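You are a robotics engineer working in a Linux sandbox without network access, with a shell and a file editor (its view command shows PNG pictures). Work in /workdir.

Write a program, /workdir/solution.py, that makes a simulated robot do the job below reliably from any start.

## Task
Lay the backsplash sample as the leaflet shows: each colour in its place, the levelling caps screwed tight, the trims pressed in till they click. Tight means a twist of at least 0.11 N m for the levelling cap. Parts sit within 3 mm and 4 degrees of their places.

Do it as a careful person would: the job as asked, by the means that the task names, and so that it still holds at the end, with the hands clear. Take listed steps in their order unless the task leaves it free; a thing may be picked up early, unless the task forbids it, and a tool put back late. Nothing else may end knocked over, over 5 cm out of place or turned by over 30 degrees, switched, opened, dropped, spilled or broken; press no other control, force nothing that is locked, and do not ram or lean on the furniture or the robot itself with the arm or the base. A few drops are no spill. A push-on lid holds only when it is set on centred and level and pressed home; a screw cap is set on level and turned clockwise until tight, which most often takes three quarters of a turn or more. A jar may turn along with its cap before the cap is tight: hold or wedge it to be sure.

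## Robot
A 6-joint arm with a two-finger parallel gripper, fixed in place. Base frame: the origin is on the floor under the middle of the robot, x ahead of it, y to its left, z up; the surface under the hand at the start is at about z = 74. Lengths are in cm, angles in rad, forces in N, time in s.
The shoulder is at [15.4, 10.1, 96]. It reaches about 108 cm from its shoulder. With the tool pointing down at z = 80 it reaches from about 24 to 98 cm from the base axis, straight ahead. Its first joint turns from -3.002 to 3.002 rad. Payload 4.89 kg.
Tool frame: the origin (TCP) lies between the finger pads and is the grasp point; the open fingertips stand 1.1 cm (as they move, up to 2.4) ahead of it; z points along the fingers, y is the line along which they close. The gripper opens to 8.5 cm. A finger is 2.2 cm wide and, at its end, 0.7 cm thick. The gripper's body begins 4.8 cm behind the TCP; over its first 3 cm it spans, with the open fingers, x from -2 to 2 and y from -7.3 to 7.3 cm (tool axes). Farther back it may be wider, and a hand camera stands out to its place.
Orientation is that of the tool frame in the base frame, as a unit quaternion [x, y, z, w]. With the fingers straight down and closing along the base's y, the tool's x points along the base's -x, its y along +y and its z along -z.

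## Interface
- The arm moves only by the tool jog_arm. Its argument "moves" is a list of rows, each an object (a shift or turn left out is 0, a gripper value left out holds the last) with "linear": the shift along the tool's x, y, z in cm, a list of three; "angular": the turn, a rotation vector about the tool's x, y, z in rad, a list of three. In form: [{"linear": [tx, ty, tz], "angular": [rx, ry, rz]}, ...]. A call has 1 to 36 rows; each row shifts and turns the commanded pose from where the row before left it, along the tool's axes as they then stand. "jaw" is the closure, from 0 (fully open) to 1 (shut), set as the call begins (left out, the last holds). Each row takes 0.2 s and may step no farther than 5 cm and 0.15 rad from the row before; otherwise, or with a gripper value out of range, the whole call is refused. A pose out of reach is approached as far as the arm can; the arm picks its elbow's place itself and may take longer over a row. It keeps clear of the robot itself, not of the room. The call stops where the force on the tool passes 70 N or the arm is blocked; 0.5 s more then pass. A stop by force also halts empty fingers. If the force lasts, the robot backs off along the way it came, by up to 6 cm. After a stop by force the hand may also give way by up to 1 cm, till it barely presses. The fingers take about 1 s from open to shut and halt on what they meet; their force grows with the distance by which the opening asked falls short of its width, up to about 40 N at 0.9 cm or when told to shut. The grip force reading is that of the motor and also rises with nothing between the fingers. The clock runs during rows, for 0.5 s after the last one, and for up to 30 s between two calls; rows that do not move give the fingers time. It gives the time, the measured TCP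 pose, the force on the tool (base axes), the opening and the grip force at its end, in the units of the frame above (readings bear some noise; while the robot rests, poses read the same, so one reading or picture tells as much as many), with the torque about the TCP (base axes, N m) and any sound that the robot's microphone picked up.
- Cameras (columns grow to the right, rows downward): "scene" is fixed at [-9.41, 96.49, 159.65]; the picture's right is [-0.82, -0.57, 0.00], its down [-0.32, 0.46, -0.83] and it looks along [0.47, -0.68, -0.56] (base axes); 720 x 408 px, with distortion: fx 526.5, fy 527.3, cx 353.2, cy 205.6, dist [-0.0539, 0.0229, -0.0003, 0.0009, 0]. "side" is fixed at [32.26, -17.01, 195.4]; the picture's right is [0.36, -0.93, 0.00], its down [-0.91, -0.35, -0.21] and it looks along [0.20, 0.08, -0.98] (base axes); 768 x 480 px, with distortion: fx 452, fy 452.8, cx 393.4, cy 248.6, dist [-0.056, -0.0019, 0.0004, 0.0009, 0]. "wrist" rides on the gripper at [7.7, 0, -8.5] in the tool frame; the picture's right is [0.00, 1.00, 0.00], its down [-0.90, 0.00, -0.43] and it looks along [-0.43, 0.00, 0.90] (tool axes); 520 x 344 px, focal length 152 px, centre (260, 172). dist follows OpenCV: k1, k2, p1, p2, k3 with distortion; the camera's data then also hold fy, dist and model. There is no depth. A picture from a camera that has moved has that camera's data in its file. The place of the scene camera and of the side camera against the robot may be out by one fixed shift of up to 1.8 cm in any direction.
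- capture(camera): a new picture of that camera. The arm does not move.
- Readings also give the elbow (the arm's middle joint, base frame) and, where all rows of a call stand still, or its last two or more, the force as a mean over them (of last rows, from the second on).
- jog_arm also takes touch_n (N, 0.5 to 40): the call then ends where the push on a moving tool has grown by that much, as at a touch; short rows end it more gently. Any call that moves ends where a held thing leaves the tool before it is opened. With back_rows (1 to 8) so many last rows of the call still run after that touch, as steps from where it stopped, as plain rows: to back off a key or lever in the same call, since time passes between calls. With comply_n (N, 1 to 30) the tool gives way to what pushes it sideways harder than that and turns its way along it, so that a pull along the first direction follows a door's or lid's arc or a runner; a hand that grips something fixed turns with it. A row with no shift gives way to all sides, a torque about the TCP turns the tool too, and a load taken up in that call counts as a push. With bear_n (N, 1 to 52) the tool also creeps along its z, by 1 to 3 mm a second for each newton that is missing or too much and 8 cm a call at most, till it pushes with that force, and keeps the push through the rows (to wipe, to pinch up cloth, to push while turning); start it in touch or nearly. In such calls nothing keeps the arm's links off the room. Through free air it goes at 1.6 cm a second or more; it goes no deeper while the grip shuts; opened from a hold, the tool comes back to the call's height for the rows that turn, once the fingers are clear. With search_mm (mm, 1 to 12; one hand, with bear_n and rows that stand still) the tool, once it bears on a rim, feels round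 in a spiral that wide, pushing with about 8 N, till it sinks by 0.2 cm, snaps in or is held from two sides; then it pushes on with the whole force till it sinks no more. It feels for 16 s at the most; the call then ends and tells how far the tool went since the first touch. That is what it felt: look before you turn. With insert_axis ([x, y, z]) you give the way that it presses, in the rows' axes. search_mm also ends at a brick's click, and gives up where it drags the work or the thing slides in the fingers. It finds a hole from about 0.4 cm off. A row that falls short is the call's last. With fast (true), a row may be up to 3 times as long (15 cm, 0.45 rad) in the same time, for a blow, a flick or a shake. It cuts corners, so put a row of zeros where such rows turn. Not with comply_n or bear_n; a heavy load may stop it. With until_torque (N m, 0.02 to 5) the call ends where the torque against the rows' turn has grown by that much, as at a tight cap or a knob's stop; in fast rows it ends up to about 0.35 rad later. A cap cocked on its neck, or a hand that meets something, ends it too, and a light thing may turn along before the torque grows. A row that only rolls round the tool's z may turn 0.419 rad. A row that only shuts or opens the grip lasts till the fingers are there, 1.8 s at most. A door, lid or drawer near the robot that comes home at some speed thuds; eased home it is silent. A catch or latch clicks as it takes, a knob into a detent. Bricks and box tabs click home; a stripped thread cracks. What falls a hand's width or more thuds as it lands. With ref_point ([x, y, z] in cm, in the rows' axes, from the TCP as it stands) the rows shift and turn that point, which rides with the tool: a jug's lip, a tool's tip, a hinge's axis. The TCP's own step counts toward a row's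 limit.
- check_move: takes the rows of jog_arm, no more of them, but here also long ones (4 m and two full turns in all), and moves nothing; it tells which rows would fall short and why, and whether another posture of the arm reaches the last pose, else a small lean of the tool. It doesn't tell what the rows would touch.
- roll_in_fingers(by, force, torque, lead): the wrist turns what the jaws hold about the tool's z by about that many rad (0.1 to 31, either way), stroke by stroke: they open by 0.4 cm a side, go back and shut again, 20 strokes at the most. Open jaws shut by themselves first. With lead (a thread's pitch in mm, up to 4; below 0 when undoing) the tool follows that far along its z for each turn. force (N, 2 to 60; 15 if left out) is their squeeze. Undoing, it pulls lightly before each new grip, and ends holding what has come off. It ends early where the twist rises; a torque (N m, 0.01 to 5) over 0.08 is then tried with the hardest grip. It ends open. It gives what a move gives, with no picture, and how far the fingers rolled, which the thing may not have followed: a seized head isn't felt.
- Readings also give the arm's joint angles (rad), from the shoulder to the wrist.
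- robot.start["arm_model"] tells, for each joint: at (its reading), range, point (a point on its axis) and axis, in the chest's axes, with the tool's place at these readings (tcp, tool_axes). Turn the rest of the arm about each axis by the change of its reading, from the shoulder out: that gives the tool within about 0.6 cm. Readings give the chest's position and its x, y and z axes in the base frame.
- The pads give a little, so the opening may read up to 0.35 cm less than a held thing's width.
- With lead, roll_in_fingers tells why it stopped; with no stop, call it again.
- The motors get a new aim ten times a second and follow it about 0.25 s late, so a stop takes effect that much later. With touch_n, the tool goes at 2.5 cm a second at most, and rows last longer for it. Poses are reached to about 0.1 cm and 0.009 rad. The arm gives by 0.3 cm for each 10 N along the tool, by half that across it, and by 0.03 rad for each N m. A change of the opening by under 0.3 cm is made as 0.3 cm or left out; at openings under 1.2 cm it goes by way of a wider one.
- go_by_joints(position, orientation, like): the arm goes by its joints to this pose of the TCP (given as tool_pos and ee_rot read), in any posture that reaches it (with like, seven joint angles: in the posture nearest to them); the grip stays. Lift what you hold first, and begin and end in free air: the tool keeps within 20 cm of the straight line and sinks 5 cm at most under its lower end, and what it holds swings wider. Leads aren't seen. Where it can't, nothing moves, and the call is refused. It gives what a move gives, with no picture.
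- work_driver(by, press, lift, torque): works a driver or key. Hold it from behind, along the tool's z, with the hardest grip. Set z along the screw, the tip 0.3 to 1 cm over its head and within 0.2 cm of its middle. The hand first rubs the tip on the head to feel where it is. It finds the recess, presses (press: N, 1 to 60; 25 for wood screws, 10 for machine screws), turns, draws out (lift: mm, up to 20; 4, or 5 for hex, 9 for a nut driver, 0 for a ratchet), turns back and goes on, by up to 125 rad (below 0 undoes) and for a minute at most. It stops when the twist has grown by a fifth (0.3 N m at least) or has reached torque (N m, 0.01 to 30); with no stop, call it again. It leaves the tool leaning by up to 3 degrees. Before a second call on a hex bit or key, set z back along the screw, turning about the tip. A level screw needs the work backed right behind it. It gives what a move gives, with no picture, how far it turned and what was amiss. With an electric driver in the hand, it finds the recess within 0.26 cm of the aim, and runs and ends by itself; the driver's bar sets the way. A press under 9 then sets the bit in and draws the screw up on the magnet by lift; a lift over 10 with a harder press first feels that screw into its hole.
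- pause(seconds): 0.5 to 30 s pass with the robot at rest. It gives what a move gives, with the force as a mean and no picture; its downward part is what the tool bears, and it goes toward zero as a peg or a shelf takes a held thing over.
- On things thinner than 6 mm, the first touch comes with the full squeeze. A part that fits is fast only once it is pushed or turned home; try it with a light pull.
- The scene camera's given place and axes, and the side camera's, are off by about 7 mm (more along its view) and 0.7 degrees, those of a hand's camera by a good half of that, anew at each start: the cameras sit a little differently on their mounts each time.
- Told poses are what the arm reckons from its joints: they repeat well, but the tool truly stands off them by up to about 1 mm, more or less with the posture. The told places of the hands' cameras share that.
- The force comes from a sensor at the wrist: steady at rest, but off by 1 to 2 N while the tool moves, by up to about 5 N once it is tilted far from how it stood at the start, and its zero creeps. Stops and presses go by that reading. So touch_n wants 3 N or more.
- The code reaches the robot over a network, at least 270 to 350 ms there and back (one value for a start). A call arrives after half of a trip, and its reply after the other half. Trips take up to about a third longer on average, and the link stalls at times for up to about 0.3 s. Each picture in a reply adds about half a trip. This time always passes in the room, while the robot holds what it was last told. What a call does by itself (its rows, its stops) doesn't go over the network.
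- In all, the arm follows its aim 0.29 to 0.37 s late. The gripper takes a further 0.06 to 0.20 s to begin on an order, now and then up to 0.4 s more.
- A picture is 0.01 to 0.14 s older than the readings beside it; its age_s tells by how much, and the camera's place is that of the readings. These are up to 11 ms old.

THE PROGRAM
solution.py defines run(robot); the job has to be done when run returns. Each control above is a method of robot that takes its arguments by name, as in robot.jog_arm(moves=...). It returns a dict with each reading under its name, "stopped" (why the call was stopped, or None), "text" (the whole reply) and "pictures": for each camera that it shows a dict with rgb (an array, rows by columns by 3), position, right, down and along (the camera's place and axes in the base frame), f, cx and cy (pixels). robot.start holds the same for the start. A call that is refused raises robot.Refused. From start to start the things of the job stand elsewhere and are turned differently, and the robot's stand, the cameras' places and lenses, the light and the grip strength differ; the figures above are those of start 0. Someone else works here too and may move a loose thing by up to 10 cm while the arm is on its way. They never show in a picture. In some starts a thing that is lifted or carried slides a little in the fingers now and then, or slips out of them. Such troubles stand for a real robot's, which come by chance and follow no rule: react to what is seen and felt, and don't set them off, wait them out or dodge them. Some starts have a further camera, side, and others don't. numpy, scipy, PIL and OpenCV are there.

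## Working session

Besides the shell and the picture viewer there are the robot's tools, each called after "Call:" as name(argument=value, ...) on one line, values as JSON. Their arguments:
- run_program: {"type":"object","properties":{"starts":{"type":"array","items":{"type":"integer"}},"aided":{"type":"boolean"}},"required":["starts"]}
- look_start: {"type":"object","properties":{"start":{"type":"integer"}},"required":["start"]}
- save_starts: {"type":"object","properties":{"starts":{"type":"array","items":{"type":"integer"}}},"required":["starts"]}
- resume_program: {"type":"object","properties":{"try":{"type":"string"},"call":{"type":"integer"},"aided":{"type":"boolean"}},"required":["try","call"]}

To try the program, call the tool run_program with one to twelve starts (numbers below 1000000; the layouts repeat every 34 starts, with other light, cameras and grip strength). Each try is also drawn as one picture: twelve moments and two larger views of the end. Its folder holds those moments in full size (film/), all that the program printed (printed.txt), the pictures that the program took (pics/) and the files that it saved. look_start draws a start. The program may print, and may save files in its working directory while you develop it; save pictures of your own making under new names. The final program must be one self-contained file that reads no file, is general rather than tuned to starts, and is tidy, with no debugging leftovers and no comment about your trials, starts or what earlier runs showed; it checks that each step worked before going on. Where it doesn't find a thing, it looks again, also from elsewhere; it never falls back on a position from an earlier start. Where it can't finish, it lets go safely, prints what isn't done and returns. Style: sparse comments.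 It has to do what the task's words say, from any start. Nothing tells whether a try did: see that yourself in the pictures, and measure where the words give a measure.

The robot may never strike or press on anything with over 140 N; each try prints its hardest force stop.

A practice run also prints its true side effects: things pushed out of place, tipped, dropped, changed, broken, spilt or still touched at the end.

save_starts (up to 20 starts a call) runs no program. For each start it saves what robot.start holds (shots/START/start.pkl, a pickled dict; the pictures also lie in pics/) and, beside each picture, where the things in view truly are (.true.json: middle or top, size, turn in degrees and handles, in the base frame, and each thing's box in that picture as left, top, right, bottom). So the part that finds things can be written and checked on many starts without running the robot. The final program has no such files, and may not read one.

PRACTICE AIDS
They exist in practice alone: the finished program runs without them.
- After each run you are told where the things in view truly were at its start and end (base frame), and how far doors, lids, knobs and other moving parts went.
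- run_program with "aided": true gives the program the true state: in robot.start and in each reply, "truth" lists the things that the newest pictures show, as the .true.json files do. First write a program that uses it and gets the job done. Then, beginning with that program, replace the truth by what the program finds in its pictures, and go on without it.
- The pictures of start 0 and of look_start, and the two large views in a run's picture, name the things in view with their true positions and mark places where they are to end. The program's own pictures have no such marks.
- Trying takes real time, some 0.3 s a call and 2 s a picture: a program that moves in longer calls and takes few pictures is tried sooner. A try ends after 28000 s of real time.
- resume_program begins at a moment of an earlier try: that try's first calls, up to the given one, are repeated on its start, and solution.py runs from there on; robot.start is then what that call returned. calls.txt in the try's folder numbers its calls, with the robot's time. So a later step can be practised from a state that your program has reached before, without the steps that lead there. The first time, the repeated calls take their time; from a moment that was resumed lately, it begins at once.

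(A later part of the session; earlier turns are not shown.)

```bash
cd /workdir && cat src/a_head.py src/b_view.py src/c_arm.py
```

```text
"""Lays the backsplash sample: tiles row by row, then the levelling caps, then the trims.

Lengths are in cm. The board frame has u to the right and v to the back, as seen
from the counter side, and its origin in the middle of the tile field.
"""
from dataclasses import dataclass, replace
from itertools import product

import cv2
import numpy as np
from scipy.ndimage import gaussian_filter1d
from scipy.optimize import least_squares
from scipy.spatial.transform import Rotation

# The leaflet's rows in the order of its steps, each from left to right.
ROWS = ((0, ("white", "amber", "teal")),
        (1, ("teal", "white", "amber")),
        (-1, ("amber", "teal", "white")))
COLOURS = ("white", "amber", "teal")

TABLE_Z = 74.0
BOARD_H, POST_H, POST_R, CROSS_H = 2.0, 2.7, 0.35, 0.7
FACE_U, FACE_V, GROOVE, RIM, FRONT_V = 15.57, 8.07, 1.49, 1.21, -9.48
EDGE_U, BACK_V = FACE_U + GROOVE + RIM, FACE_V + GROOVE + RIM
PITCH_U, PITCH_V = 10.4, 5.4
TILE = np.array([10.0, 5.0, 1.0])
TRIM_W, TRIM_H, LONG, SHORT = 1.4, 2.5, 34.0, 16.0
CAP_H, CAP_R, FLANGE_R, FLANGE_H = 2.7, 1.25, 1.8, 0.35
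LEAFLET = np.array([42.0, 19.5, 26.5])

MAX_OPENING, FINGER_HALF = 8.52, 1.08
UP = np.array([0.0, 0.0, 1.0])


class Failed(Exception):
    """A step did not work out."""


class Hopeless(Failed):
    """Trying the step again will not help."""


def rot(vector):
    return Rotation.from_rotvec(vector).as_matrix()


def rotvec(matrix):
    return Rotation.from_matrix(matrix).as_rotvec()


def heading(angle):
    return np.array([np.cos(angle), np.sin(angle), 0.0])


def bearing(vector):
    return float(np.arctan2(vector[1], vector[0]))


def wrap(angle, period=2 * np.pi):
    return (angle + period / 2) % period - period / 2


def flat(vector):
    return float(np.hypot(vector[0], vector[1]))


def at_height(point, z):
    return np.array([point[0], point[1], z], float)


def upright(yaw):
    """Fingers down, with the hand camera looking towards yaw."""
    return rot(UP * yaw) @ np.diag([-1.0, 1.0, -1.0])


def leaning(yaw, lean, towards):
    """As upright, with the fingers swung out by lean in the direction towards."""
    return rot(lean * heading(towards - np.pi / 2)) @ upright(yaw)


def tip_ahead(opening):
    """How far the fingertips stand ahead of the TCP."""
    return float(np.interp(opening, [0, 1.7, 3.45, 5.05, 6.85, 8.52], [2.39, 2.41, 2.30, 2.11, 1.70, 1.10]))


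@dataclass
class Pose:
    p: np.ndarray
    R: np.ndarray

    def __call__(self, points):
        return np.asarray(points, float) @ self.R.T + self.p

    def __matmul__(self, other):
        return Pose(self(other.p), self.R @ other.R)

    def local(self, points):
        return (np.asarray(points, float) - self.p) @ self.R

    def inverse(self):
        return Pose(-self.R.T @ self.p, self.R.T)

    def nudged(self, step):
        """Shifted and turned in its own axes."""
        return Pose(self(step[:3]), self.R @ rot(step[3:6]))

    def shifted(self, vector):
        return Pose(self.p + vector, self.R)

    @property
    def yaw(self):
        return bearing(self.R[:, 0])


def level_pose(point, yaw):
    return Pose(np.array(point, float), rot(UP * yaw))


# ---------------------------------------------------------------- pictures

def camera_pose(picture):
    axes = np.array([picture["right"], picture["down"], picture["along"]], float).T
    return Pose(np.array(picture["position"], float), Rotation.from_matrix(axes).as_matrix())


def box_corners(low, high):
    return np.array([[x, y, z] for x in (low[0], high[0]) for y in (low[1], high[1]) for z in (low[2], high[2])])


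class HandCamera:
    """The hand camera's mount and white balance, as told and as calibrated."""

    def __init__(self, start):
        chest = np.array(start["chest axes"], float).T
        axes = chest @ np.array(start["arm_model"]["tool_axes"], float).T
        tool = Pose(np.array(start["tool_pos"], float), Rotation.from_matrix(axes).as_matrix())
        self.told_mount = tool.inverse() @ camera_pose(start["pictures"]["wrist"])
        self.correction = np.zeros(6)
        self.gains = np.ones(3, np.float32)


class View:
    def __init__(self, camera, picture, opening):
        self.camera, self.opening = camera, opening
        self.raw = np.asarray(picture["rgb"])
        self.told = camera_pose(picture)
        self.tool = self.told @ camera.told_mount.inverse()
        self.f, self.centre = picture["f"], np.array([picture["cx"], picture["cy"]], float)
        self.refresh()

    def refresh(self):
        self.eye = self.told.nudged(self.camera.correction)
        self.clear = self.beside_gripper()
        rgb = self.raw.astype(np.float32) * self.camera.gains
        self.rgb = rgb / np.float32(np.median(rgb[:len(rgb) * 3 // 5].mean(2)) + 1)

    def project(self, points, eye=None):
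        q = (eye or self.eye).local(points)
        return self.f * q[..., :2] / np.maximum(q[..., 2:], 0.5) + self.centre

    def on_plane(self, pixels, z):
        pixels = np.asarray(pixels, float)
        rays = np.concatenate([(pixels - self.centre) / self.f, np.ones_like(pixels[..., :1])], -1) @ self.eye.R.T
        return self.eye.p + rays * ((z - self.eye.p[2]) / np.minimum(rays[..., 2:], -0.02))

    def beside_gripper(self):
        half, tip = self.opening / 2, tip_ahead(self.opening)
        parts = [box_corners((-3.8, -3.8, -9), (3.8, 3.8, -6.4)), box_corners((-2.2, -1.6, -9), (2.2, 1.6, -4.8))]
        for side in (np.array([1, 1, 1]), np.array([1, -1, 1])):
            parts.append(side * box_corners((-1.1, half, tip - 4), (1.1, half + 1.2, tip)))
            joint = box_corners((-1.9, half, tip - 5.5), (1.9, half + 3.2, tip - 4.2))
            parts.append(side * np.vstack([joint, box_corners((-1.9, 0.5, -9.5), (1.9, 7, -8))]))
        return 1 - self.cover(map(self.tool, parts), 2 if self.camera.correction.any() else 10)

    def cover(self, bodies, margin=0):
        """A mask of the pixels on convex bodies, each given by its corners."""
        mask = np.zeros(self.raw.shape[:2], np.uint8)
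        for corners in bodies:
            outline = np.clip(self.project(corners), -3000, 3000).round().astype(np.int32)
            cv2.fillConvexPoly(mask, cv2.convexHull(outline), 1)
        return cv2.dilate(mask, np.ones((2 * margin + 1,) * 2, np.uint8)) if margin else mask

    def sample(self, pixels, image=None):
        pixels = np.asarray(pixels, np.float32)
        return cv2.remap(self.rgb if image is None else image, pixels[..., 0], pixels[..., 1],
                         cv2.INTER_CUBIC, borderMode=cv2.BORDER_REPLICATE)

    def shows(self, pixels):
        pixels = np.asarray(pixels, np.float32)
        grid = pixels.reshape(len(pixels), -1, 2)
        return cv2.remap(self.clear, grid[..., 0], grid[..., 1], cv2.INTER_NEAREST).reshape(pixels.shape[:-1]) > 0

    def plan(self, frame, half_u, half_v, step, image=None):
        """The picture laid out on the u-v plane of a frame, and where that is valid."""
        u, v = np.meshgrid(np.arange(-half_u, half_u + step / 2, step), np.arange(-half_v, half_v + step / 2, step))
        points = frame(np.dstack([u, v, 0 * u]))
        pixels = self.project(points)
        return self.sample(pixels, image), self.shows(pixels) & (self.eye.local(points)[..., 2] > 1)


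def outline_points(segments, spacing):
    """Points along 3-D segments, with the direction of each."""
    points, directions = [], []
    for a, b in np.asarray(segments, float):
        length = np.linalg.norm(b - a)
        count = max(2, int(length / spacing))
        points.append(a + np.outer((np.arange(count) + 0.5) / count, b - a))
        directions.append(np.tile((b - a) / length, (count, 1)))
    return np.vstack(points), np.vstack(directions)


def find_edges(view, points, directions, image, reach, least):
    """Where image falls most steeply across each model edge, going from its left to its right.

    Returns the mask of edges found, their pixels and their normals.
    """
    pixels = view.project(points)
    along = view.project(points + 0.05 * directions) - pixels
    along /= np.linalg.norm(along, axis=1, keepdims=True) + 1e-9
    normal = np.c_[-along[:, 1], along[:, 0]]
    steps = np.arange(-reach - 1.5, reach + 1.51, 0.25)
    line = pixels[:, None] + steps[None, :, None] * normal[:, None]
    profile = np.mean([view.sample(line + k * along[:, None], image) for k in (-1.2, 0, 1.2)], axis=0)
    fall = -4 * gaussian_filter1d(profile, 2.0, axis=1, order=1, mode="nearest")
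    peak = (fall[:, 1:-1] >= fall[:, :-2]) & (fall[:, 1:-1] > fall[:, 2:]) & (np.abs(steps[1:-1]) <= reach)
    score = peak * fall[:, 1:-1] * np.exp(-0.5 * (steps[1:-1] / reach) ** 2)
    best, rows = score.argmax(1) + 1, np.arange(len(points))
    before, top, after = fall[rows, best - 1], fall[rows, best], fall[rows, best + 1]
    offset = steps[best] + 0.125 * (before - after) / np.minimum(before - 2 * top + after, -1e-9)
    found = pixels + offset[:, None] * normal
    good = peak[rows, best - 1] & (top > least) & view.shows(found - 2 * normal) & view.shows(found + 2 * normal)
    return good, found, normal


def solve(residuals, start, spread, centre=None):
    """Robust least squares with a Gaussian prior of the given spread."""
    centre = np.zeros(len(start)) if centre is None else centre

    def cost(x):
        r = residuals(x) / 0.35
        return np.r_[0.35 * r * np.sqrt(np.log1p(r * r + 1e-12) / (r * r + 1e-12)), (x - centre) / spread]
    return least_squares(cost, start, x_scale=spread, max_nfev=25).x


# ---------------------------------------------------------------- the board

def board_outline(inner=True):
    """The top edges of the board, each with the grey surface on its left."""
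    a, b, c, d = FACE_U, FACE_V, FACE_U + GROOVE, FACE_V + GROOVE
    edges = [((c, d), (c, -b)), ((-c, d), (c, d)), ((-c, -b), (-c, d)),
             ((EDGE_U, FRONT_V), (EDGE_U, BACK_V)), ((EDGE_U, BACK_V), (-EDGE_U, BACK_V)),
             ((-EDGE_U, BACK_V), (-EDGE_U, FRONT_V)), ((-EDGE_U, FRONT_V), (EDGE_U, FRONT_V))]
    if inner:
        edges += [((a, -b), (a, b)), ((a, b), (-a, b)), ((-a, b), (-a, -b))]
    return outline_points([[(*p, 0), (*q, 0)] for p, q in edges], 0.8)


def greyness(view):
    """High on the board's grey, low on both the groove's wood and its dark walls."""
    return view.rgb.mean(2) - 1.1 * (view.rgb[..., 0] - view.rgb[..., 2])


def spot_board(view, z, near=None):
    """Matches a drawing of the board against the picture. Returns (score, pose)."""
    step = 0.5
    u, v = np.meshgrid(np.arange(-20, 20.1, step), np.arange(-12.5, 12.6, step))
    drawing = np.full(u.shape, 0.4, np.float32)
    drawing[(abs(u) < EDGE_U) & (v > FRONT_V) & (v < BACK_V)] = 0
    drawing[(abs(u) < FACE_U + GROOVE) & (v > -FACE_V) & (v < FACE_V + GROOVE)] = 0.9
    drawing[(abs(u) < FACE_U) & (v < FACE_V) & (v > FRONT_V)] = 0
    drawing = cv2.GaussianBlur(drawing, (0, 0), 0.8)
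    if near is None:
        middle, half, yaws = view.on_plane(view.centre, z), 70, np.radians(np.arange(0, 360, 4))
    else:
        middle, half, yaws = near.p, 26, near.yaw + np.radians(np.arange(-5, 5.1, 0.5))
    best = (-1.0, None)
    for yaw in yaws:
        frame = level_pose(middle, yaw)
        rgb, valid = view.plan(frame, half, half, step)
        if valid.sum() < drawing.size / 2:
            continue
        warmth = np.log(np.maximum(rgb[..., 0], 0.1) / np.maximum(rgb[..., 2], 0.1))
        usual = np.median(warmth[valid])
        warmth = np.where(valid, np.clip(warmth, usual - 0.35, usual + 0.45), usual).astype(np.float32)
        warmth += np.float32(0.01) * (np.indices(warmth.shape).sum(0) % 2).astype(np.float32)
        _, score, _, corner = cv2.minMaxLoc(cv2.matchTemplate(warmth, drawing, cv2.TM_CCOEFF_NORMED))
        if score > best[0]:
            best = (score, level_pose(frame([corner[0] * step - half + 20, corner[1] * step - half + 12.5, 0]), yaw))
    return best


def balance_white(view, board):
    rgb, valid = view.plan(board, 14, 7, 0.5)
    grey = np.median(rgb[valid], axis=0)
    view.camera.gains *= (grey.mean() / grey).astype(np.float32)


def fit_board(views, board, calibrate=False):
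    """Moves the board onto its edges, and with calibrate the camera's mount too.

    Returns the board and the share of its edges that agree.
    """
    camera = views[0].camera
    points, directions = board_outline(inner=calibrate)
    x = np.r_[board.p[:2], board.yaw, board.p[2], camera.correction]
    spread = np.array([2, 2, 0.1, 0.1, 0.6, 0.6, 0.8, 0.01, 0.01, 0.01])[:None if calibrate else 3]
    start, fixed = x[:len(spread)], x[len(spread):]
    images = [greyness(view) for view in views]
    for tolerance in (1.1, 0.7, 0.4, 0.25, 0.2):
        matches, in_view = [], 0
        for view, image in zip(views, images):
            view.eye = view.told.nudged(x[4:])
            reach = max(1.5, tolerance * view.f / np.linalg.norm(view.eye.p - board.p))
            matches.append(find_edges(view, board(points), directions @ board.R.T, image, reach, 0.03))
            in_view += view.shows(view.project(board(points))).sum()

        def residuals(values):
            y = np.r_[values, fixed]
            world = level_pose(y[[0, 1, 3]], y[2])(points)
            return np.concatenate([((view.project(world[good], view.told.nudged(y[4:])) - found[good])
                                    * normal[good]).sum(1) for view, (good, found, normal) in zip(views, matches)])
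        x = np.r_[solve(residuals, x[:len(spread)], spread, start), fixed]
        board = level_pose(x[[0, 1, 3]], x[2])
    if calibrate:
        camera.correction = x[4:]
        for view in views:
            view.refresh()
    return board, (np.abs(residuals(x[:len(spread)])) < 0.6).sum() / max(in_view, 1)


# ---------------------------------------------------------------- the arm

STILL = {"linear": [0.0, 0.0, 0.0]}
PIVOT = np.array([6.0, 0.0, 0.0])


def radius(point):
    return flat(point - PIVOT)


def azimuth(point):
    return bearing(point - PIVOT)


def natural_yaw(point):
    """The yaw at which the wrist is in the middle of its range."""
    return azimuth(point) - np.arcsin(min(12.7 / radius(point), 1.0))


def tool_yaw(pose):
    """The yaw of a tool pose, counted on from the middle of the wrist's range."""
    m = pose.R @ upright(0).T
    middle = natural_yaw(pose([0, 0, -24]))
    return middle + wrap(np.arctan2(m[1, 0] - m[0, 1], m[0, 0] + m[1, 1]) - middle)


class Arm:
    """Keeps track of the commanded pose (goal) beside the measured one (pose)."""

    def __init__(self, robot):
        self.robot = robot
        self.camera = HandCamera(robot.start)
        self.clicked = False
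        self.read(robot.start)
        self.goal = self.pose

    def read(self, reply):
        self.reply, self.stopped = reply, reply.get("stopped")
        self.pose = Pose(np.array(reply["tool_pos"], float), Rotation.from_quat(reply["ee_rot"]).as_matrix())
        self.force, self.torque = np.array(reply["contact_force"], float), np.array(reply["ft_torque"], float)
        self.opening = float(reply["opening"])
        self.clicked |= any(word in str(reply.get("heard")) for word in ("snap", "click"))

    def waypoints(self, targets, step, turn):
        poses = [self.goal]
        for target in targets:
            a = poses[-1]
            spin = rot(UP * (tool_yaw(target) - tool_yaw(a)))
            rest = rotvec(target.R @ (spin @ a.R).T)
            angle = abs(tool_yaw(target) - tool_yaw(a)) + np.linalg.norm(rest)
            count = int(np.ceil(max(np.linalg.norm(target.p - a.p) / step, angle / turn, 1e-6)))
            for k in np.arange(1, count + 1) / count:
                R = rot(k * rest) @ rot(UP * k * (tool_yaw(target) - tool_yaw(a))) @ a.R
                poses.append(Pose(a.p + k * (target.p - a.p), R))
        return poses

    def move(self, *targets, step=4.0, turn=0.14, settle=2, **options):
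        """Goes through the poses. Returns why it was stopped, or None."""
        poses = self.waypoints(targets, step, turn)
        poses += [poses[-1]] * settle
        for first in range(0, len(poses) - 1, 36):
            part = poses[first:first + 37]
            rows = [{"linear": a.local(b.p).tolist(), "angular": rotvec(a.R.T @ b.R).tolist()}
                    for a, b in zip(part, part[1:])]
            self.read(self.robot.jog_arm(moves=rows, **options))
            self.goal = part[-1]
            if self.stopped:
                self.goal = self.nearest_on(part)
                return self.stopped
        if settle >= 2 and np.linalg.norm(self.force) < 4:
            self.resync()
        return None

    def nearest_on(self, poses):
        fine = [Pose(a.p + k * (b.p - a.p), a.R @ rot(k * rotvec(a.R.T @ b.R)))
                for a, b in zip(poses, poses[1:]) for k in np.linspace(0, 1, 11)]
        best = min(fine, key=lambda q: np.linalg.norm(q.p - self.pose.p) + 10 * np.linalg.norm(q.R - self.pose.R))
        return best if np.linalg.norm(best.p - self.pose.p) < 0.6 else self.pose

    def resync(self):
        """Drops whatever lies between goal and pose beyond the arm's own scatter."""
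        shift, twist = self.pose.p - self.goal.p, rotvec(self.pose.R @ self.goal.R.T)
        self.goal = Pose(self.pose.p - np.clip(shift, -0.06, 0.06), rot(-np.clip(twist, -0.005, 0.005)) @ self.pose.R)

    def wait(self, rows=3, **options):
        self.read(self.robot.jog_arm(moves=[STILL] * rows, **options))

    def grip(self, opening):
        self.wait(1, jaw=float(np.clip(1 - opening / MAX_OPENING, 0, 1)))

    def roll(self, **options):
        self.read(self.robot.roll_in_fingers(**options))
        self.goal = self.pose

    def look(self):
        return View(self.camera, self.robot.capture(camera="wrist")["pictures"]["wrist"], self.opening)
```

```bash
cd /workdir && cat src/d_parts.py
```

```text
# ---------------------------------------------------------------- the parts

PLAN_STEP = 0.4


@dataclass(eq=False)
class Part:
    """A tile, cap or trim. Its pose is at the middle of its underside, with x along it.

    A stray is not known to rest flat and has to be looked at from several sides.
    """
    kind: str
    size: np.ndarray
    pose: Pose
    colour: str = ""
    stray: bool = False
    seen_from: float = 99.0
    sightings: int = 1

    @property
    def name(self):
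        return {"tile": self.colour + " tile", "cap": "cap"}.get(self.kind, self.kind + " trim")

    @property
    def is_trim(self):
        return self.kind in ("long", "short")

    @property
    def lying(self):
        return self.is_trim and self.size[1] > self.size[2]

    @property
    def toppled(self):
        return self.kind == "cap" and self.pose.R[2, 2] < 0.55

    @property
    def centre(self):
        return self.pose(UP * self.size[2] / 2)

    def moved(self, pose):
        return replace(self, pose=pose)

    def distance(self, points):
        """From the footprint, negative inside it."""
        q = np.abs(self.pose.local(points)[..., :2])
        if self.kind in ("cap", "post"):
            return np.linalg.norm(q, axis=-1) - self.size[0] / 2
        q = q - self.size[:2] / 2
        return np.linalg.norm(np.maximum(q, 0), axis=-1) + np.minimum(q.max(-1), 0)

    def gap(self, points):
        """From the body. Heights are known better than places, so passing over it counts for more."""
        z = self.pose.local(points)[..., 2]
        over = z - self.size[2]
        return np.maximum.reduce([self.distance(points), np.where(over > 0.1, over + 0.5, -9), -z - 0.5])

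    def corners(self):
        """Points that span its outline, in its own axes."""
        if self.kind == "cap":
            ring = np.array([heading(a) for a in np.linspace(0, 2 * np.pi, 24, endpoint=False)])
            return np.vstack([ring * FLANGE_R, ring * FLANGE_R + UP * FLANGE_H, ring * CAP_R + UP * CAP_H])
        return box_corners(self.size * [-0.5, -0.5, 0], self.size * [0.5, 0.5, 1])

    def body(self):
        return self.pose(self.corners())

    def grid(self, share=1.0, z=0.0):
        x, y = np.meshgrid(*(np.linspace(-0.5, 0.5, max(3, int(n / 0.8))) * n * share for n in self.size[:2]))
        return self.pose(np.c_[x.ravel(), y.ravel(), np.full(x.size, z)])


def sizes_of(kind):
    if kind in ("long", "short"):
        length = LONG if kind == "long" else SHORT
        return [np.array([length, TRIM_W, TRIM_H]), np.array([length, TRIM_H, TRIM_W])]
    return [TILE if kind == "tile" else np.array([2 * FLANGE_R, 2 * FLANGE_R, CAP_H])]


def ramp(value, zero, one):
    return np.clip((value - zero) / (one - zero), 0, 1).astype(np.float32)


def hues(rgb):
    """Redness, yellowness and brightness on a log scale."""
    log = np.log(np.maximum(rgb, 0.03))
    return log[..., 0] - log[..., 1], log[..., 1] - log[..., 2], log[..., 1]


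def contrast(view, part):
    """A picture in which the part is higher than what lies round it."""
    r, g, b = np.moveaxis(view.rgb, -1, 0)
    if part.kind == "tile":
        return {"teal": 1.5 * (g - r), "amber": 0.8 * (r - b), "white": 0.4 * (g + b)}[part.colour]
    if part.kind == "cap":
        return 1.2 * (r - g)
    return -0.7 * g - 1.2 * np.abs(r - b + 0.05) / (g + 0.1)


def colour_of(view, part):
    """Glare only ever bleaches a tile, so a little colour outweighs much white."""
    pixels = view.project(part.grid(0.8, TILE[2]))
    red, yellow, _ = hues(view.sample(pixels[None])[0][view.shows(pixels)])
    teal, amber = (red < -0.22).sum(), (yellow > 0.42).sum()
    return "white" if max(teal, amber) < 0.2 * len(red) else "teal" if teal > amber else "amber"


def silhouette(view, part):
    """Points on the part's outline as this view sees it, their directions and their weights."""
    corners = part.corners()
    inset, rounding = {"cap": (0, 0), "tile": (0.08, 0.08)}.get(part.kind, (0.36, 0.28))
    corners = corners - inset * np.sign(corners - UP * part.size[2] / 2)
    hull = cv2.convexHull(view.project(part.pose(corners)).astype(np.float32), clockwise=True, returnPoints=False)
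    ring = corners[hull.ravel()]
    segments = [(a, b) for a, b in zip(ring, np.roll(ring, -1, 0)) if abs(a[2] - b[2]) < 0.5]
    points, directions = outline_points(segments, 0.25)
    weights = np.where((points[:, 2] > 0.5) | (part.kind == "cap"), 1.0, 0.4)
    outwards = np.cross(points - part.pose.local(view.eye.p), directions)
    return points + rounding * outwards / np.linalg.norm(outwards, axis=1, keepdims=True), directions, weights


def fit_part(view, part, spread=(1, 1, 0, 0, 0, 0.2), tolerances=(1.2, 0.7, 0.4, 0.25)):
    """Moves the part onto its outline, in the directions that have a spread.

    Returns it with the share of its outline that agrees and with the number of ends that do.
    """
    image = contrast(view, part)
    scale = view.f / np.linalg.norm(view.eye.p - part.pose.p)
    spread = np.r_[spread, 0.4] * [1, 1, 1, 1, 1, part.kind != "cap", 1]
    free, start = spread > 0, part.pose
    x = np.zeros(7)

    def filled(values):
        x[free] = values
        return x
    for tolerance in tolerances:
        points, directions, weights = silhouette(view, part)
        good, found, normal = find_edges(view, part.pose(points), directions @ part.pose.R.T, image,
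                                         max(1.5, tolerance * scale), 0.04)
        if good.sum() < 6:
            return part, 0.0, 0

        def residuals(y):
            return ((view.project(start.nudged(y)(points)) - found) * normal).sum(1) + y[6]
        filled(solve(lambda y: (residuals(filled(y)) * weights)[good], x[free], spread[free]))
        part = part.moved(start.nudged(x))
    agrees = good & (np.abs(residuals(x)) < max(1.0, 0.17 * scale))
    shown = view.shows(view.project(part.pose(points))) | agrees
    ends = [(np.abs(directions[:, 1]) > 0.9) & (side * points[:, 0] > 0) for side in (-1, 1)]
    return (part, weights[agrees].sum() / max(weights[shown].sum(), 0.5 * weights.sum()),
            sum(agrees[end].sum() >= max(1, 0.4 * end.sum()) for end in ends))


def blur(image, sigma):
    small = cv2.resize(image, None, fx=0.25, fy=0.25, interpolation=cv2.INTER_AREA)
    return cv2.resize(cv2.GaussianBlur(small, (0, 0), sigma / PLAN_STEP / 4), image.shape[::-1])


class Plan:
    """One view laid out on the table, sorted into wood, tile, cap and trim."""

    def __init__(self, view, board):
        self.frame = level_pose(at_height(board([0, 6, 0]), board.p[2] - BOARD_H + 1), board.yaw)
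        half = np.array([70.0, 42.0])
        rgb, self.valid = view.plan(self.frame, *half, PLAN_STEP)
        v, u = np.indices(self.valid.shape)
        away = self.frame(np.dstack([u * PLAN_STEP - half[0], v * PLAN_STEP - half[1], 0 * u])) - view.eye.p
        self.valid &= np.hypot(away[..., 0], away[..., 1]) < -1.7 * away[..., 2]
        self.half = half
        self.view, self.outside = view, np.ones(self.valid.shape, np.float32)
        self.hide(board(box_corners((-EDGE_U, FRONT_V, -BOARD_H), (EDGE_U, BACK_V, 0))))
        red, yellow, bright = hues(rgb)
        self.warm = ramp(red + yellow, 0.04, 0.14) * (red + yellow < 0.7)
        wood = self.valid * self.outside * self.warm
        for _ in range(3):
            usual = ((blur(wood * bright, 4) + 0.03 * blur(wood * bright, 14))
                     / (blur(wood, 4) + 0.03 * blur(wood, 14) + 1e-6))
            wood = wood * (np.abs(bright - usual) < 0.3)
        bright = bright - usual
        cap = ramp(red, 0.25, 0.45) * ramp(red - 0.6 * yellow, -0.1, 0.05)
        teal, amber = ramp(red, -0.1, -0.3), ramp(yellow, 0.35, 0.6) * (1 - cap)
        white = ramp(bright, 0.12, 0.28) * ramp(red + yellow, 0.2, 0.1)
        dark = ramp(bright, -0.15, -0.35) * ramp(red + yellow, 0.2, 0.08) * (1 - teal)
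        self.maps = {"tile": np.maximum.reduce([teal, amber, white]), "cap": cap, "long": dark, "short": dark}

    def hide(self, points):
        """Leaves out the cells behind the hull of the points."""
        eye = self.view.eye.p
        behind = eye + (points - eye) * ((self.frame.p[2] - eye[2]) / np.minimum(points[:, 2:] - eye[2], -0.5))
        cells = (self.frame.local(behind)[:, :2] + self.half) / PLAN_STEP
        cv2.fillConvexPoly(self.outside, cv2.convexHull(cells.round().astype(np.int32)), 0)

    def share(self, layer, points):
        """The mean of a layer under those of the points that are in view; None if few are."""
        cells = ((self.frame.local(points)[None, :, :2] + self.half) / PLAN_STEP).astype(np.float32)
        seen, values = (cv2.remap(image.astype(np.float32), cells[..., 0], cells[..., 1], cv2.INTER_NEAREST)
                        for image in (self.valid * self.outside, layer))
        return float(values[seen > 0].mean()) if seen.mean() > 0.4 else None

    def lies_on_wood(self, part):
        ring = np.array([[x, side * (part.size[1] / 2 + 2.8), 0] for side in (-1, 1)
                         for x in np.linspace(-0.5, 0.5, 15) * part.size[0]])
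        sides = [self.share(self.warm, part.pose(half)) for half in (ring[:15], ring[15:])]
        return part.kind == "cap" or np.mean([0.5 if side is None else side for side in sides]) > 0.4

    def candidates(self, kind):
        """Poses at which a box of this kind's size is filled and stands free, the best first."""
        length, width, turns = {"tile": (10, 5, 18), "cap": (3.2, 3.2, 1), "short": (16, 1.4, 36),
                                "long": (34, 1.4, 72)}[kind]
        filled = self.maps[kind] * self.valid * self.outside
        rows, columns = np.nonzero(filled > 0.5)
        if len(rows) < 20:
            return []
        middle = np.array([columns.max() + columns.min(), rows.max() + rows.min()]) / 2
        side = int(np.hypot(np.ptp(rows), np.ptp(columns))) + 20
        crowded = np.maximum(filled, 0.7 * ~self.valid).astype(np.float32)
        layers = np.dstack([filled, crowded]).astype(np.float32)
        found = []
        for yaw in np.arange(turns) * np.pi / turns:
            turn = rot(UP * yaw)[:2, :2]
            back = np.c_[turn, middle - turn @ [side / 2, side / 2]]
            turned = cv2.warpAffine(layers, back, (side, side), flags=cv2.INTER_LINEAR | cv2.WARP_INVERSE_MAP)

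            def total(layer, x, y):
                box = (int(x / PLAN_STEP / 2) * 2 + 1, int(y / PLAN_STEP / 2) * 2 + 1)
                return cv2.boxFilter(turned[..., layer], -1, box, normalize=False), box[0] * box[1]
            inside, count = total(0, length - 0.8, width)
            (near, few), (long, many) = total(1, length + 1.6, width), total(1, length + 4.0, width)
            ends = (long - near) / (many - few)
            (near, few), (wide, many) = total(1, length, width + 1.2), total(1, length, width + 3.6)
            score = inside / count - 0.9 * ends - 0.5 * (wide - near) / (many - few)
            peaks = (score > 0.55) & (score >= cv2.dilate(score, np.ones((7, 7))))
            for row, column in zip(*np.nonzero(peaks)):
                u, v = back @ [column, row, 1] * PLAN_STEP - self.half
                found.append((score[row, column] + 0.01 * inside[row, column] / count,
                              level_pose(self.frame([u, v, -1]), self.frame.yaw + yaw)))
        return [pose for _, pose in sorted(found, key=lambda item: -item[0])]


def find_parts(plan):
    """The loose parts on the table that a view shows."""
    view, parts = plan.view, []
    for kind in ("tile", "cap", "long", "short"):
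        tried = []
        for pose in plan.candidates(kind):
            if any(other.distance(pose.p) < 0.5 for other in tried + parts):
                continue
            fits = []
            for size in sizes_of(kind):
                away = (pose.p - view.eye.p) / (view.eye.p[2] - pose.p[2]) * [1, 1, 0]
                part = Part(kind, size, Pose(pose.p - away * (size[2] / 2 - 1), pose.R))
                if kind == "tile":
                    part.colour = colour_of(view, part)
                fits.append(fit_part(view, part))
            part, agree, ends = max(fits, key=lambda fit: fit[1])
            tried.append(part.moved(pose))
            whole = ends >= {"cap": 0, "tile": 1}.get(kind, 2)
            if (agree > 0.62 and whole and abs(plan.frame.local(part.pose.p)[0]) < 64 and plan.lies_on_wood(part)
                    and all(other.distance(part.pose.p) > 0 for other in parts)):
                part.seen_from = float(np.linalg.norm(view.eye.p - part.pose.p))
                parts.append(part)
    return parts


def find_leaflet(plans):
    """The middle of the leaflet's lower edge, with y pointing behind it."""
    seen = sum(plan.valid.astype(np.float32) for plan in plans)
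    warm = (sum(plan.valid * plan.warm for plan in plans) + 0.05) / (seen + 0.1)
    x, y = np.meshgrid(np.arange(-26, 26.1, PLAN_STEP), np.arange(-3.2, 8.1, PLAN_STEP))
    drawing = ((np.abs(x) > LEAFLET[0] / 2) | (y < 0)).astype(np.float32)
    frame, half, best = plans[0].frame, plans[0].half, (-1.0, None)
    for yaw in np.radians(np.arange(-20, 20.1, 2)):
        window = Pose(frame([0, 20, -1]), frame.R @ rot(UP * yaw))
        u, v = np.meshgrid(np.arange(-48, 48, PLAN_STEP), np.arange(-16, 20, PLAN_STEP))
        cells = ((frame.local(window(np.dstack([u, v, 0 * u])))[..., :2] + half) / PLAN_STEP).astype(np.float32)
        patch = cv2.remap(warm.astype(np.float32), cells[..., 0], cells[..., 1], cv2.INTER_LINEAR, borderValue=0.5)
        _, score, _, (column, row) = cv2.minMaxLoc(cv2.matchTemplate(patch, drawing, cv2.TM_CCOEFF_NORMED))
        if score > best[0]:
            best = (score, Pose(window([u[row, column] + 26, v[row, column] + 3.2, 0]), window.R))
    return best


# ---------------------------------------------------------------- strays

def evidence(view, part, known):
    """1 where a pixel has the part's colour, -1 where it has not, 0 where nothing can be told."""
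    red, yellow, bright = hues(cv2.GaussianBlur(view.rgb, (0, 0), 0.7))
    free = (view.clear > 0) & (view.cover(known, 2) == 0)
    wood = free & (red + yellow > 0.1) & (red + yellow < 0.6)
    bright = bright - np.median(bright[wood if wood.sum() > 500 else view.clear > 0])
    cap = ramp(red, 0.25, 0.45) * ramp(red - 0.6 * yellow, -0.1, 0.05)
    white = ramp(bright, 0.08, 0.26) * ramp(red + yellow, 0.22, 0.12) * ramp(red, -0.2, -0.1)
    dark = ramp(bright, -0.35, -0.6) * ramp(red + yellow, 0.25, 0.12) * ramp(red, -0.3, -0.15)
    like = {"teal": ramp(red, -0.1, -0.3), "amber": ramp(yellow, 0.35, 0.6) * (1 - cap), "white": white,
            "cap": cap}.get(part.colour or part.kind, dark)
    like = np.maximum(like, 0.5 * white * ramp(bright, 0.3, 0.5))
    return np.where(free, 2 * like - 1, np.minimum(2 * like - 1, 0) * view.clear).astype(np.float32)


def stray_spots(view, part, known, z, reach, least=0.08):
    """Unexplained patches of the part's colour, the likeliest first."""
    step, frame = 0.4, level_pose(at_height(part.centre, z), 0)
    image, valid = view.plan(frame, reach, reach, step, evidence(view, part, known))
    mask = cv2.morphologyEx((valid & (image > 0.3)).astype(np.uint8), cv2.MORPH_OPEN, np.ones((2, 2), np.uint8))
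    _, _, stats, middles = cv2.connectedComponentsWithStats(cv2.morphologyEx(mask, cv2.MORPH_CLOSE, np.ones((5, 5))))
    full, spots = part.size[0] * part.size[1:].max(), []
    for area, middle in zip(stats[1:, cv2.CC_STAT_AREA] * step ** 2, middles[1:] * step - reach):
        if least * full < area < 3 * full:
            spots.append((min(area / full, 0.6) / (1 + (flat(middle) / 10) ** 2), frame([*middle, 0])))
    return [point for _, point in sorted(spots, key=lambda spot: -spot[0])]


def fit_stray(views, part, known, point):
    """Breeds poses until the part's outline fills a patch of its colour in all views.

    Returns the part and the share of its outline that is filled.
    """
    random = np.random.default_rng(0)
    images = [evidence(view, part, known) for view in views]
    weights = [(view.eye.local(point)[2] / view.f) ** 2 for view in views]
    corners = part.corners() - UP * part.size[2] / 2
    if part.kind != "cap":
        corners -= np.sign(corners) * (0.2 if part.is_trim else 0.1)

    def score(pose):
        body = pose(corners)
        return sum(weight * image[view.cover([body]) > 0].sum() for view, image, weight in zip(views, images, weights))

    def guess():
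        roll = random.normal(0, 0.3 if part.kind == "tile" else 2)
        R = rot(UP * random.uniform(0, 2 * np.pi)) @ rot([0, random.normal(0, 0.08), 0]) @ rot([roll, 0, 0])
        return Pose(point + random.normal(0, 1, 3) + R[:, 0] * random.normal(0, part.size[0] / 6), R)
    swing = 2 / np.array([part.size[1:].max(), part.size[0], part.size[0]])
    spread = np.r_[max(1, part.size[0] / 10), 1, 1, swing]
    best = [(score(pose), pose) for pose in (guess() for _ in range(1200))]
    for scale, kept in zip(np.geomspace(0.9, 0.06, 30), np.geomspace(40, 5, 30).astype(int)):
        best = sorted(best, key=lambda item: -item[0])[:kept]
        steps = random.normal(0, scale, (200, 6)) * spread * (random.random((200, 6)) < 0.6)
        best += [(score(pose), pose) for pose in (best[k % kept][1].nudged(step) for k, step in enumerate(steps))]
    pose = max(best, key=lambda item: item[0])[1]
    inside = np.concatenate([image[view.cover([pose(corners)]) > 0] for view, image in zip(views, images)])
    filled = inside.sum() / max(np.abs(inside).sum(), 0.3 * len(inside), 1)
    quarters = {"cap": (0,), "tile": (0, 2)}.get(part.kind, range(4))
    turns = max(quarters, key=lambda k: (pose.R @ rot([k * np.pi / 2, 0, 0]))[2, 2])
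    R, size = pose.R @ rot([turns * np.pi / 2, 0, 0]), part.size[[0, 2, 1]] if turns % 2 else part.size
    return replace(part, size=size, pose=Pose(pose.p - R[:, 2] * size[2] / 2, R), stray=True), filled
```

```bash
cd /workdir && cat src/e_room.py
```

```text
# ---------------------------------------------------------------- room to move

SHOULDER_Z, ARM_LENGTH = 96.0, 80.3
FINGER_POINTS = 40
LEAFLET_SLOPE = np.tan(np.radians(30))
END_GRIP, DEEP_GRIP, HIGH_GRIP = -6.5, 0.3, 1.65
POSTS = ((-1, 1), (1, 1), (-1, -1), (1, -1))


def wrist_joints(pose):
    """The places of the wrist's last two bends, and how far the arm is stretched to them."""
    wrist, z = pose([0, 0, -24.2]), pose.R[:, 2]
    yaw = natural_yaw(wrist)
    link = (z @ heading(yaw)) * UP - z[2] * heading(yaw)
    bend = wrist - 10 * link / np.linalg.norm(link)
    stretch = np.hypot((bend - PIVOT) @ heading(yaw), bend[2] - SHOULDER_Z)
    return np.array([wrist, bend, bend - 12.7 * heading(yaw + np.pi / 2)]), stretch


def reachable(pose, lift=0.0):
    turn = tool_yaw(pose) - natural_yaw(pose([0, 0, -24.2]))
    stretch = max(wrist_joints(pose.shifted(z * UP))[1] for z in {0, lift})
    return stretch < ARM_LENGTH and radius(pose.p) > 27 and abs(turn) < 2.85


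def hand_balls(pose, opening):
    """Centres and radii of balls that outline the hand; the first are points on the fingers."""
    half, tip = opening / 2, tip_ahead(opening)
    balls = [(x, side * (half + out), tip - up, 0) for side in (-1, 1) for x in (-1.1, -0.55, 0, 0.55, 1.1)
             for out, up in ((0, 0), (0.6, 0), (1.33, 0.75), (1.33, 2.2))]
    balls += [ball for side in (-1, 1) for ball in ((0, side * (half + 1.4), tip - 5.4, 2), (0, side * 5.2, -6.8, 2.2))]
    balls = np.array(balls + [(7.7, 0, -9.5, 2.8), (0, 0, -9, 4.2), (0, 0, -16, 4.5)])
    return np.vstack([pose(balls[:, :3]), wrist_joints(pose)[0]]), np.r_[balls[:, 3], 6, 6, 6]


class Room:
    """What stands on the table: the board with its spacers, the leaflet and the parts."""

    def __init__(self, board):
        self.board, self.table_z = board, board.p[2] - BOARD_H
        self.slab = Part("board", np.array([2 * EDGE_U, BACK_V - FRONT_V, BOARD_H]),
                         self.place(0, (BACK_V + FRONT_V) / 2, -BOARD_H))
        self.spacers = [Part(kind, np.array(size), self.place(u * PITCH_U / 2, v * PITCH_V / 2)) for u, v in POSTS
                        for kind, size in (("post", (2 * POST_R, 2 * POST_R, POST_H)),
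                                           ("arm", (2, 0.35, CROSS_H)), ("arm", (0.35, 2, CROSS_H)))]
        self.leaflet = None
        self.loose, self.laid = [], []

    def place(self, u, v, z=0.0, turn=0.0):
        return self.board @ level_pose([u, v, z], turn)

    def move_board(self, board):
        change, self.board = board @ self.board.inverse(), board
        for part in [self.slab] + self.spacers + self.laid + [part for part in self.loose if self.is_raised(part)]:
            part.pose = change @ part.pose

    def is_raised(self, part):
        return part.pose.p[2] > self.table_z + 1

    def leaflet_corners(self):
        width, depth, height = LEAFLET
        return self.leaflet([[x, y, z] for x in (-width / 2 - 0.5, width / 2 + 0.5)
                             for y, z in ((0, 0), (depth, 0), (height * LEAFLET_SLOPE, height))])

    def bodies(self):
        """The corners of everything known but the board's slab."""
        known = [part.body() for part in self.spacers + self.laid + self.loose]
        return known if self.leaflet is None else known + [self.leaflet_corners()]

    def from_leaflet(self, points):
        if self.leaflet is None:
            return np.full(len(points), 99.0)
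        x, y, z = self.leaflet.local(points).T
        return np.maximum.reduce([np.abs(x) - LEAFLET[0] / 2, (z * LEAFLET_SLOPE - y) * 0.87,
                                  y - LEAFLET[1], z - LEAFLET[2]]) - 0.5

    def from_things(self, points, skip=None):
        middle = points.mean(0)
        reach = np.linalg.norm(points - middle, axis=1).max() + 5
        gaps = [part.gap(points) for part in self.loose + self.laid + self.spacers + [self.slab]
                if part is not skip and flat(part.pose.p - middle) < reach + part.size[0]]
        return np.min(gaps + [self.from_leaflet(points)], axis=0)

    def clearance(self, pose, opening, skip=None):
        centres, radii = hand_balls(pose, opening)
        over = centres[:, 2] - self.table_z
        return (np.minimum(self.from_things(centres, skip), np.where(over > 0.1, over + 0.5, over - 0.1)) - radii).min()

    def on_table(self, point):
        u, v, _ = self.board.local(point)
        return abs(u) < 50 and -22 < v < 32

    def free_spot(self, part, room=4.0):
        """A place in easy reach with room all round the part, turned as it is."""
        spots = [self.board([u, v, -BOARD_H]) for u in range(-48, 49, 3) for v in range(-21, 19, 3)]
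        outline = part.grid(z=0.3) - part.pose.p

        def cost(p):
            return flat(p - part.pose.p) - 30 * min(self.from_things(outline + p, part).min(), room)
        return min((p for p in spots if 40 < radius(p) < 84), key=cost)

    def note(self, plan):
        """Updates the loose parts from a view. Returns those that it shows."""
        if self.leaflet is not None:
            plan.hide(self.leaflet_corners())
        shown = []
        for new in find_parts(plan):
            if any(np.median(old.distance(new.grid())) < 0.3 for old in self.loose
                   if (old.kind, new.kind) == ("long", "short") or old.stray):
                continue
            old = next((old for old in self.loose if old.kind == new.kind and old not in shown and not old.stray
                        and flat(old.pose.p - new.pose.p) < 2.0), None)
            if old is None:
                self.loose.append(new)
            else:
                old.sightings += 1
                if new.colour != "white":
                    old.colour = new.colour
                if new.seen_from < max(1.1 * old.seen_from, 32) or flat(old.pose.p - new.pose.p) > 1:
                    old.pose, old.size, old.seen_from = new.pose, new.size, new.seen_from
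            shown.append(old or new)
        for old in [old for old in self.loose if old not in shown and not old.stray and not self.is_raised(old)]:
            near = np.linalg.norm(old.pose.p - plan.view.eye.p) < 36
            bare = near and (plan.share(plan.warm, old.grid(0.5)) or 0) > 0.85
            if bare or any(np.median(new.distance(old.grid(0.5))) < 0.2 for new in shown):
                self.loose.remove(old)
        return shown


# ---------------------------------------------------------------- grasps

@dataclass
class Grasp:
    pose: Pose
    opening: float
    lean: float
    clearance: float
    cost: float


def grip_width(part):
    if part.kind == "cap":
        return 2 * FLANGE_R if part.pose.R[2, 2] < -0.6 else 2 * CAP_R
    return part.size[1]


def squared(pose, part):
    """A part's pose in the tool frame, once the fingers have centred it and squared it to their pads."""
    y, z = np.array([0, np.copysign(1, pose.R[1, 1]), 0]), pose.R[:, 2] * [1, 0, 1]
    z /= np.linalg.norm(z)
    return Pose(pose(UP * part.size[2] / 2) * [1, 0, 1] - z * part.size[2] / 2, np.array([np.cross(y, z), y, z]).T)


def plan_grasp(room, part, offsets=None, yaws=None, tip_height=None):
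    """The best way to take a part that rests flat, or None where it is out of reach."""
    tip_height = tip_height or {"tile": 0.4, "cap": 0.9}.get(part.kind, DEEP_GRIP)
    if offsets is None:
        offsets = {"tile": (0, -1.2, 1.2, -2.4, 2.4), "cap": (0,), "long": (0, -2, 2)}.get(part.kind, (0, 1.5, -2, -4))
    if yaws is None:
        yaws = part.pose.yaw + np.arange(0, 2 * np.pi, np.pi / 8 if part.kind == "cap" else np.pi)
    out, width, grasps = azimuth(part.pose.p), grip_width(part), []
    for lean in (0,) if part.kind == "tile" else (0, 0.1, 0.2, 0.3, 0.4):
        for yaw in yaws:
            roll = abs(lean * np.sin(yaw - out))
            if roll > (0.08 if part.kind == "cap" else 0.21):
                continue
            R = leaning(yaw, lean, out)
            for offset in offsets:
                tips = part.pose.p + offset * heading(yaw) + UP * (tip_height + roll * width / 2 + 1.1 * lean)
                pose = Pose(tips - R[:, 2] * tip_ahead(width), R)
                if not reachable(pose, 6):
                    continue
                for spare in (3.0, 2.0, 1.3, 0.8)[not part.is_trim:]:
                    clearance = room.clearance(pose, width + spare, part)
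                    cost = (0.25 * abs(offset - offsets[0]) + 0.25 / spare + 0.1 * abs(wrap(yaw - out)) + 8 * lean
                            - 4 * min(clearance, 0.2) - min(clearance, 1.0 if part.kind == "cap" else 0.6))
                    grasps.append(Grasp(pose, width + spare, lean, clearance, cost))
        if any(grasp.clearance > 0.2 for grasp in grasps):
            break
    return min(grasps, key=lambda grasp: grasp.cost, default=None)


def stray_holds(part):
    """Ways to hold a stray: the tool's axes, the point between the fingertips and how good a hold that is."""
    axis, all_round = part.pose.R[:, 2], np.arange(12) * np.pi / 6
    if part.toppled:
        on_head = grip_width(part) > 2 * CAP_R
        for yaw, lean, depth in product(all_round if on_head else [bearing(axis)], (0.4, 0.2), (0.9, 0.6, 0.3)):
            R = leaning(yaw, -lean, yaw)
            yield R, part.pose(UP * (0.4 if on_head else 2.1)) + depth * R[:, 2], depth + lean
        return
    swing = np.cross(UP, axis) / np.sinc(np.arccos(min(axis[2], 1)) / np.pi)
    yaws = all_round if part.kind == "cap" else bearing(rot(-swing) @ part.pose.R[:, 0]) + np.array([0, np.pi])
    offsets = [0] if part.kind == "cap" else np.linspace(-1, 1, 7) * min(0.39 * part.size[0], 6.5)
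    depths = {"tile": (0.5, 0.7, 1.0, 1.5), "cap": (1.0, 1.7)}.get(part.kind, (0.6, 1.0, 1.6, 2.2))
    for share, yaw in product((1, 0.5, 0) if axis[2] < 0.98 else (1, 0), yaws):
        R = rot(share * swing) @ upright(yaw)
        skew = abs(R[:, 1] @ axis) * grip_width(part) / 2 + 0.5 * abs(R[:, 0] @ axis)
        for offset, depth in product(offsets, depths):
            tips = part.pose([offset, 0, part.size[2]]) + depth * R[:, 2]
            yield R, tips, min(depth, 1.6) - skew - 0.08 * abs(offset)


def plan_rescue(room, part):
    """The best way to take a stray, or None where it is out of reach."""
    width, best = grip_width(part), None
    widest = TRIM_H if part.is_trim else width
    for R, tips, worth in stray_holds(part):
        pose = Pose(tips - R[:, 2] * tip_ahead(width), R)
        if not reachable(pose, 6):
            continue
        clearance = room.clearance(pose, width, part)
        for spare in (0.6, 1.2, 2.0, 2.8):
            clearance = min(clearance, room.clearance(pose, widest + spare, part))
            cost = (0.6 / spare - worth - 5 * min(clearance, 0.2) - min(clearance, 0.7)
                    + 0.1 * abs(tool_yaw(pose) - azimuth(tips)))
            if best is None or cost < best.cost:
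                best = Grasp(pose, widest + spare, 0.0, clearance, cost)
            if clearance < 0:
                break
    return best


def plan_drag(room, part):
    """How to slide a part by a fingertip on its top to where it can be gripped: (tool pose, shift)."""
    outline, options, raised = part.grid(z=0.3), [], room.is_raised(part)
    tightest = min(room.from_things(outline, part).min() - 0.1, 0.6)
    for angle in room.board.yaw + np.arange(24) * np.pi / 12:
        squeeze = 0.0
        for length in np.arange(1, 30, 1.5):
            shift = length * heading(angle)
            squeeze = max(squeeze, tightest - room.from_things(outline + shift, part).min())
            if squeeze > 2.5 or room.slab.gap(outline + shift).min() < min(tightest, 0.2):
                break
            end = part.pose.p + shift
            if length > 2 and radius(end) < 87 and (room.on_table(end) or radius(end) < radius(part.pose.p)):
                options.append((length + 25 * squeeze, shift))
    others, room.loose = room.loose, [other for other in room.loose if other is not part]
    try:
        for _, shift in sorted(options, key=lambda option: option[0])[:12 if raised else None]:
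            grasp = (plan_rescue if part.stray else plan_grasp)(room, part.moved(part.pose.shifted(shift)))
            if grasp and grasp.clearance > 0.45 and not grasp.lean:
                break
        else:
            return None
    finally:
        room.loose = others
    top, out, best = part.pose(UP * part.size[2]), azimuth(part.pose.p), (0.0, None)
    for lean, turn in product((0, 0.25, 0.4, 0.55, 0.7, 0.8), (0, 1.57, -1.57, 2.3, -2.3, -2.8)):
        R = leaning(out + turn, lean, out)
        corners = box_corners((-1.08, -0.6, tip_ahead(0)), (1.08, 0.6, tip_ahead(0))) @ R.T
        pose = Pose(top - corners[corners[:, 2] < corners[:, 2].min() + 0.1].mean(0), R)
        if reachable(pose, 6):
            gap = min(room.clearance(pose.shifted(k * shift), 0, part) for k in (0, 0.33, 0.67, 1))
            best = max(best, (min(gap, 1.5) - lean - 0.05 * abs(turn) + 2, pose), key=lambda item: item[0])
    return best[1] and (best[1], shift)
```

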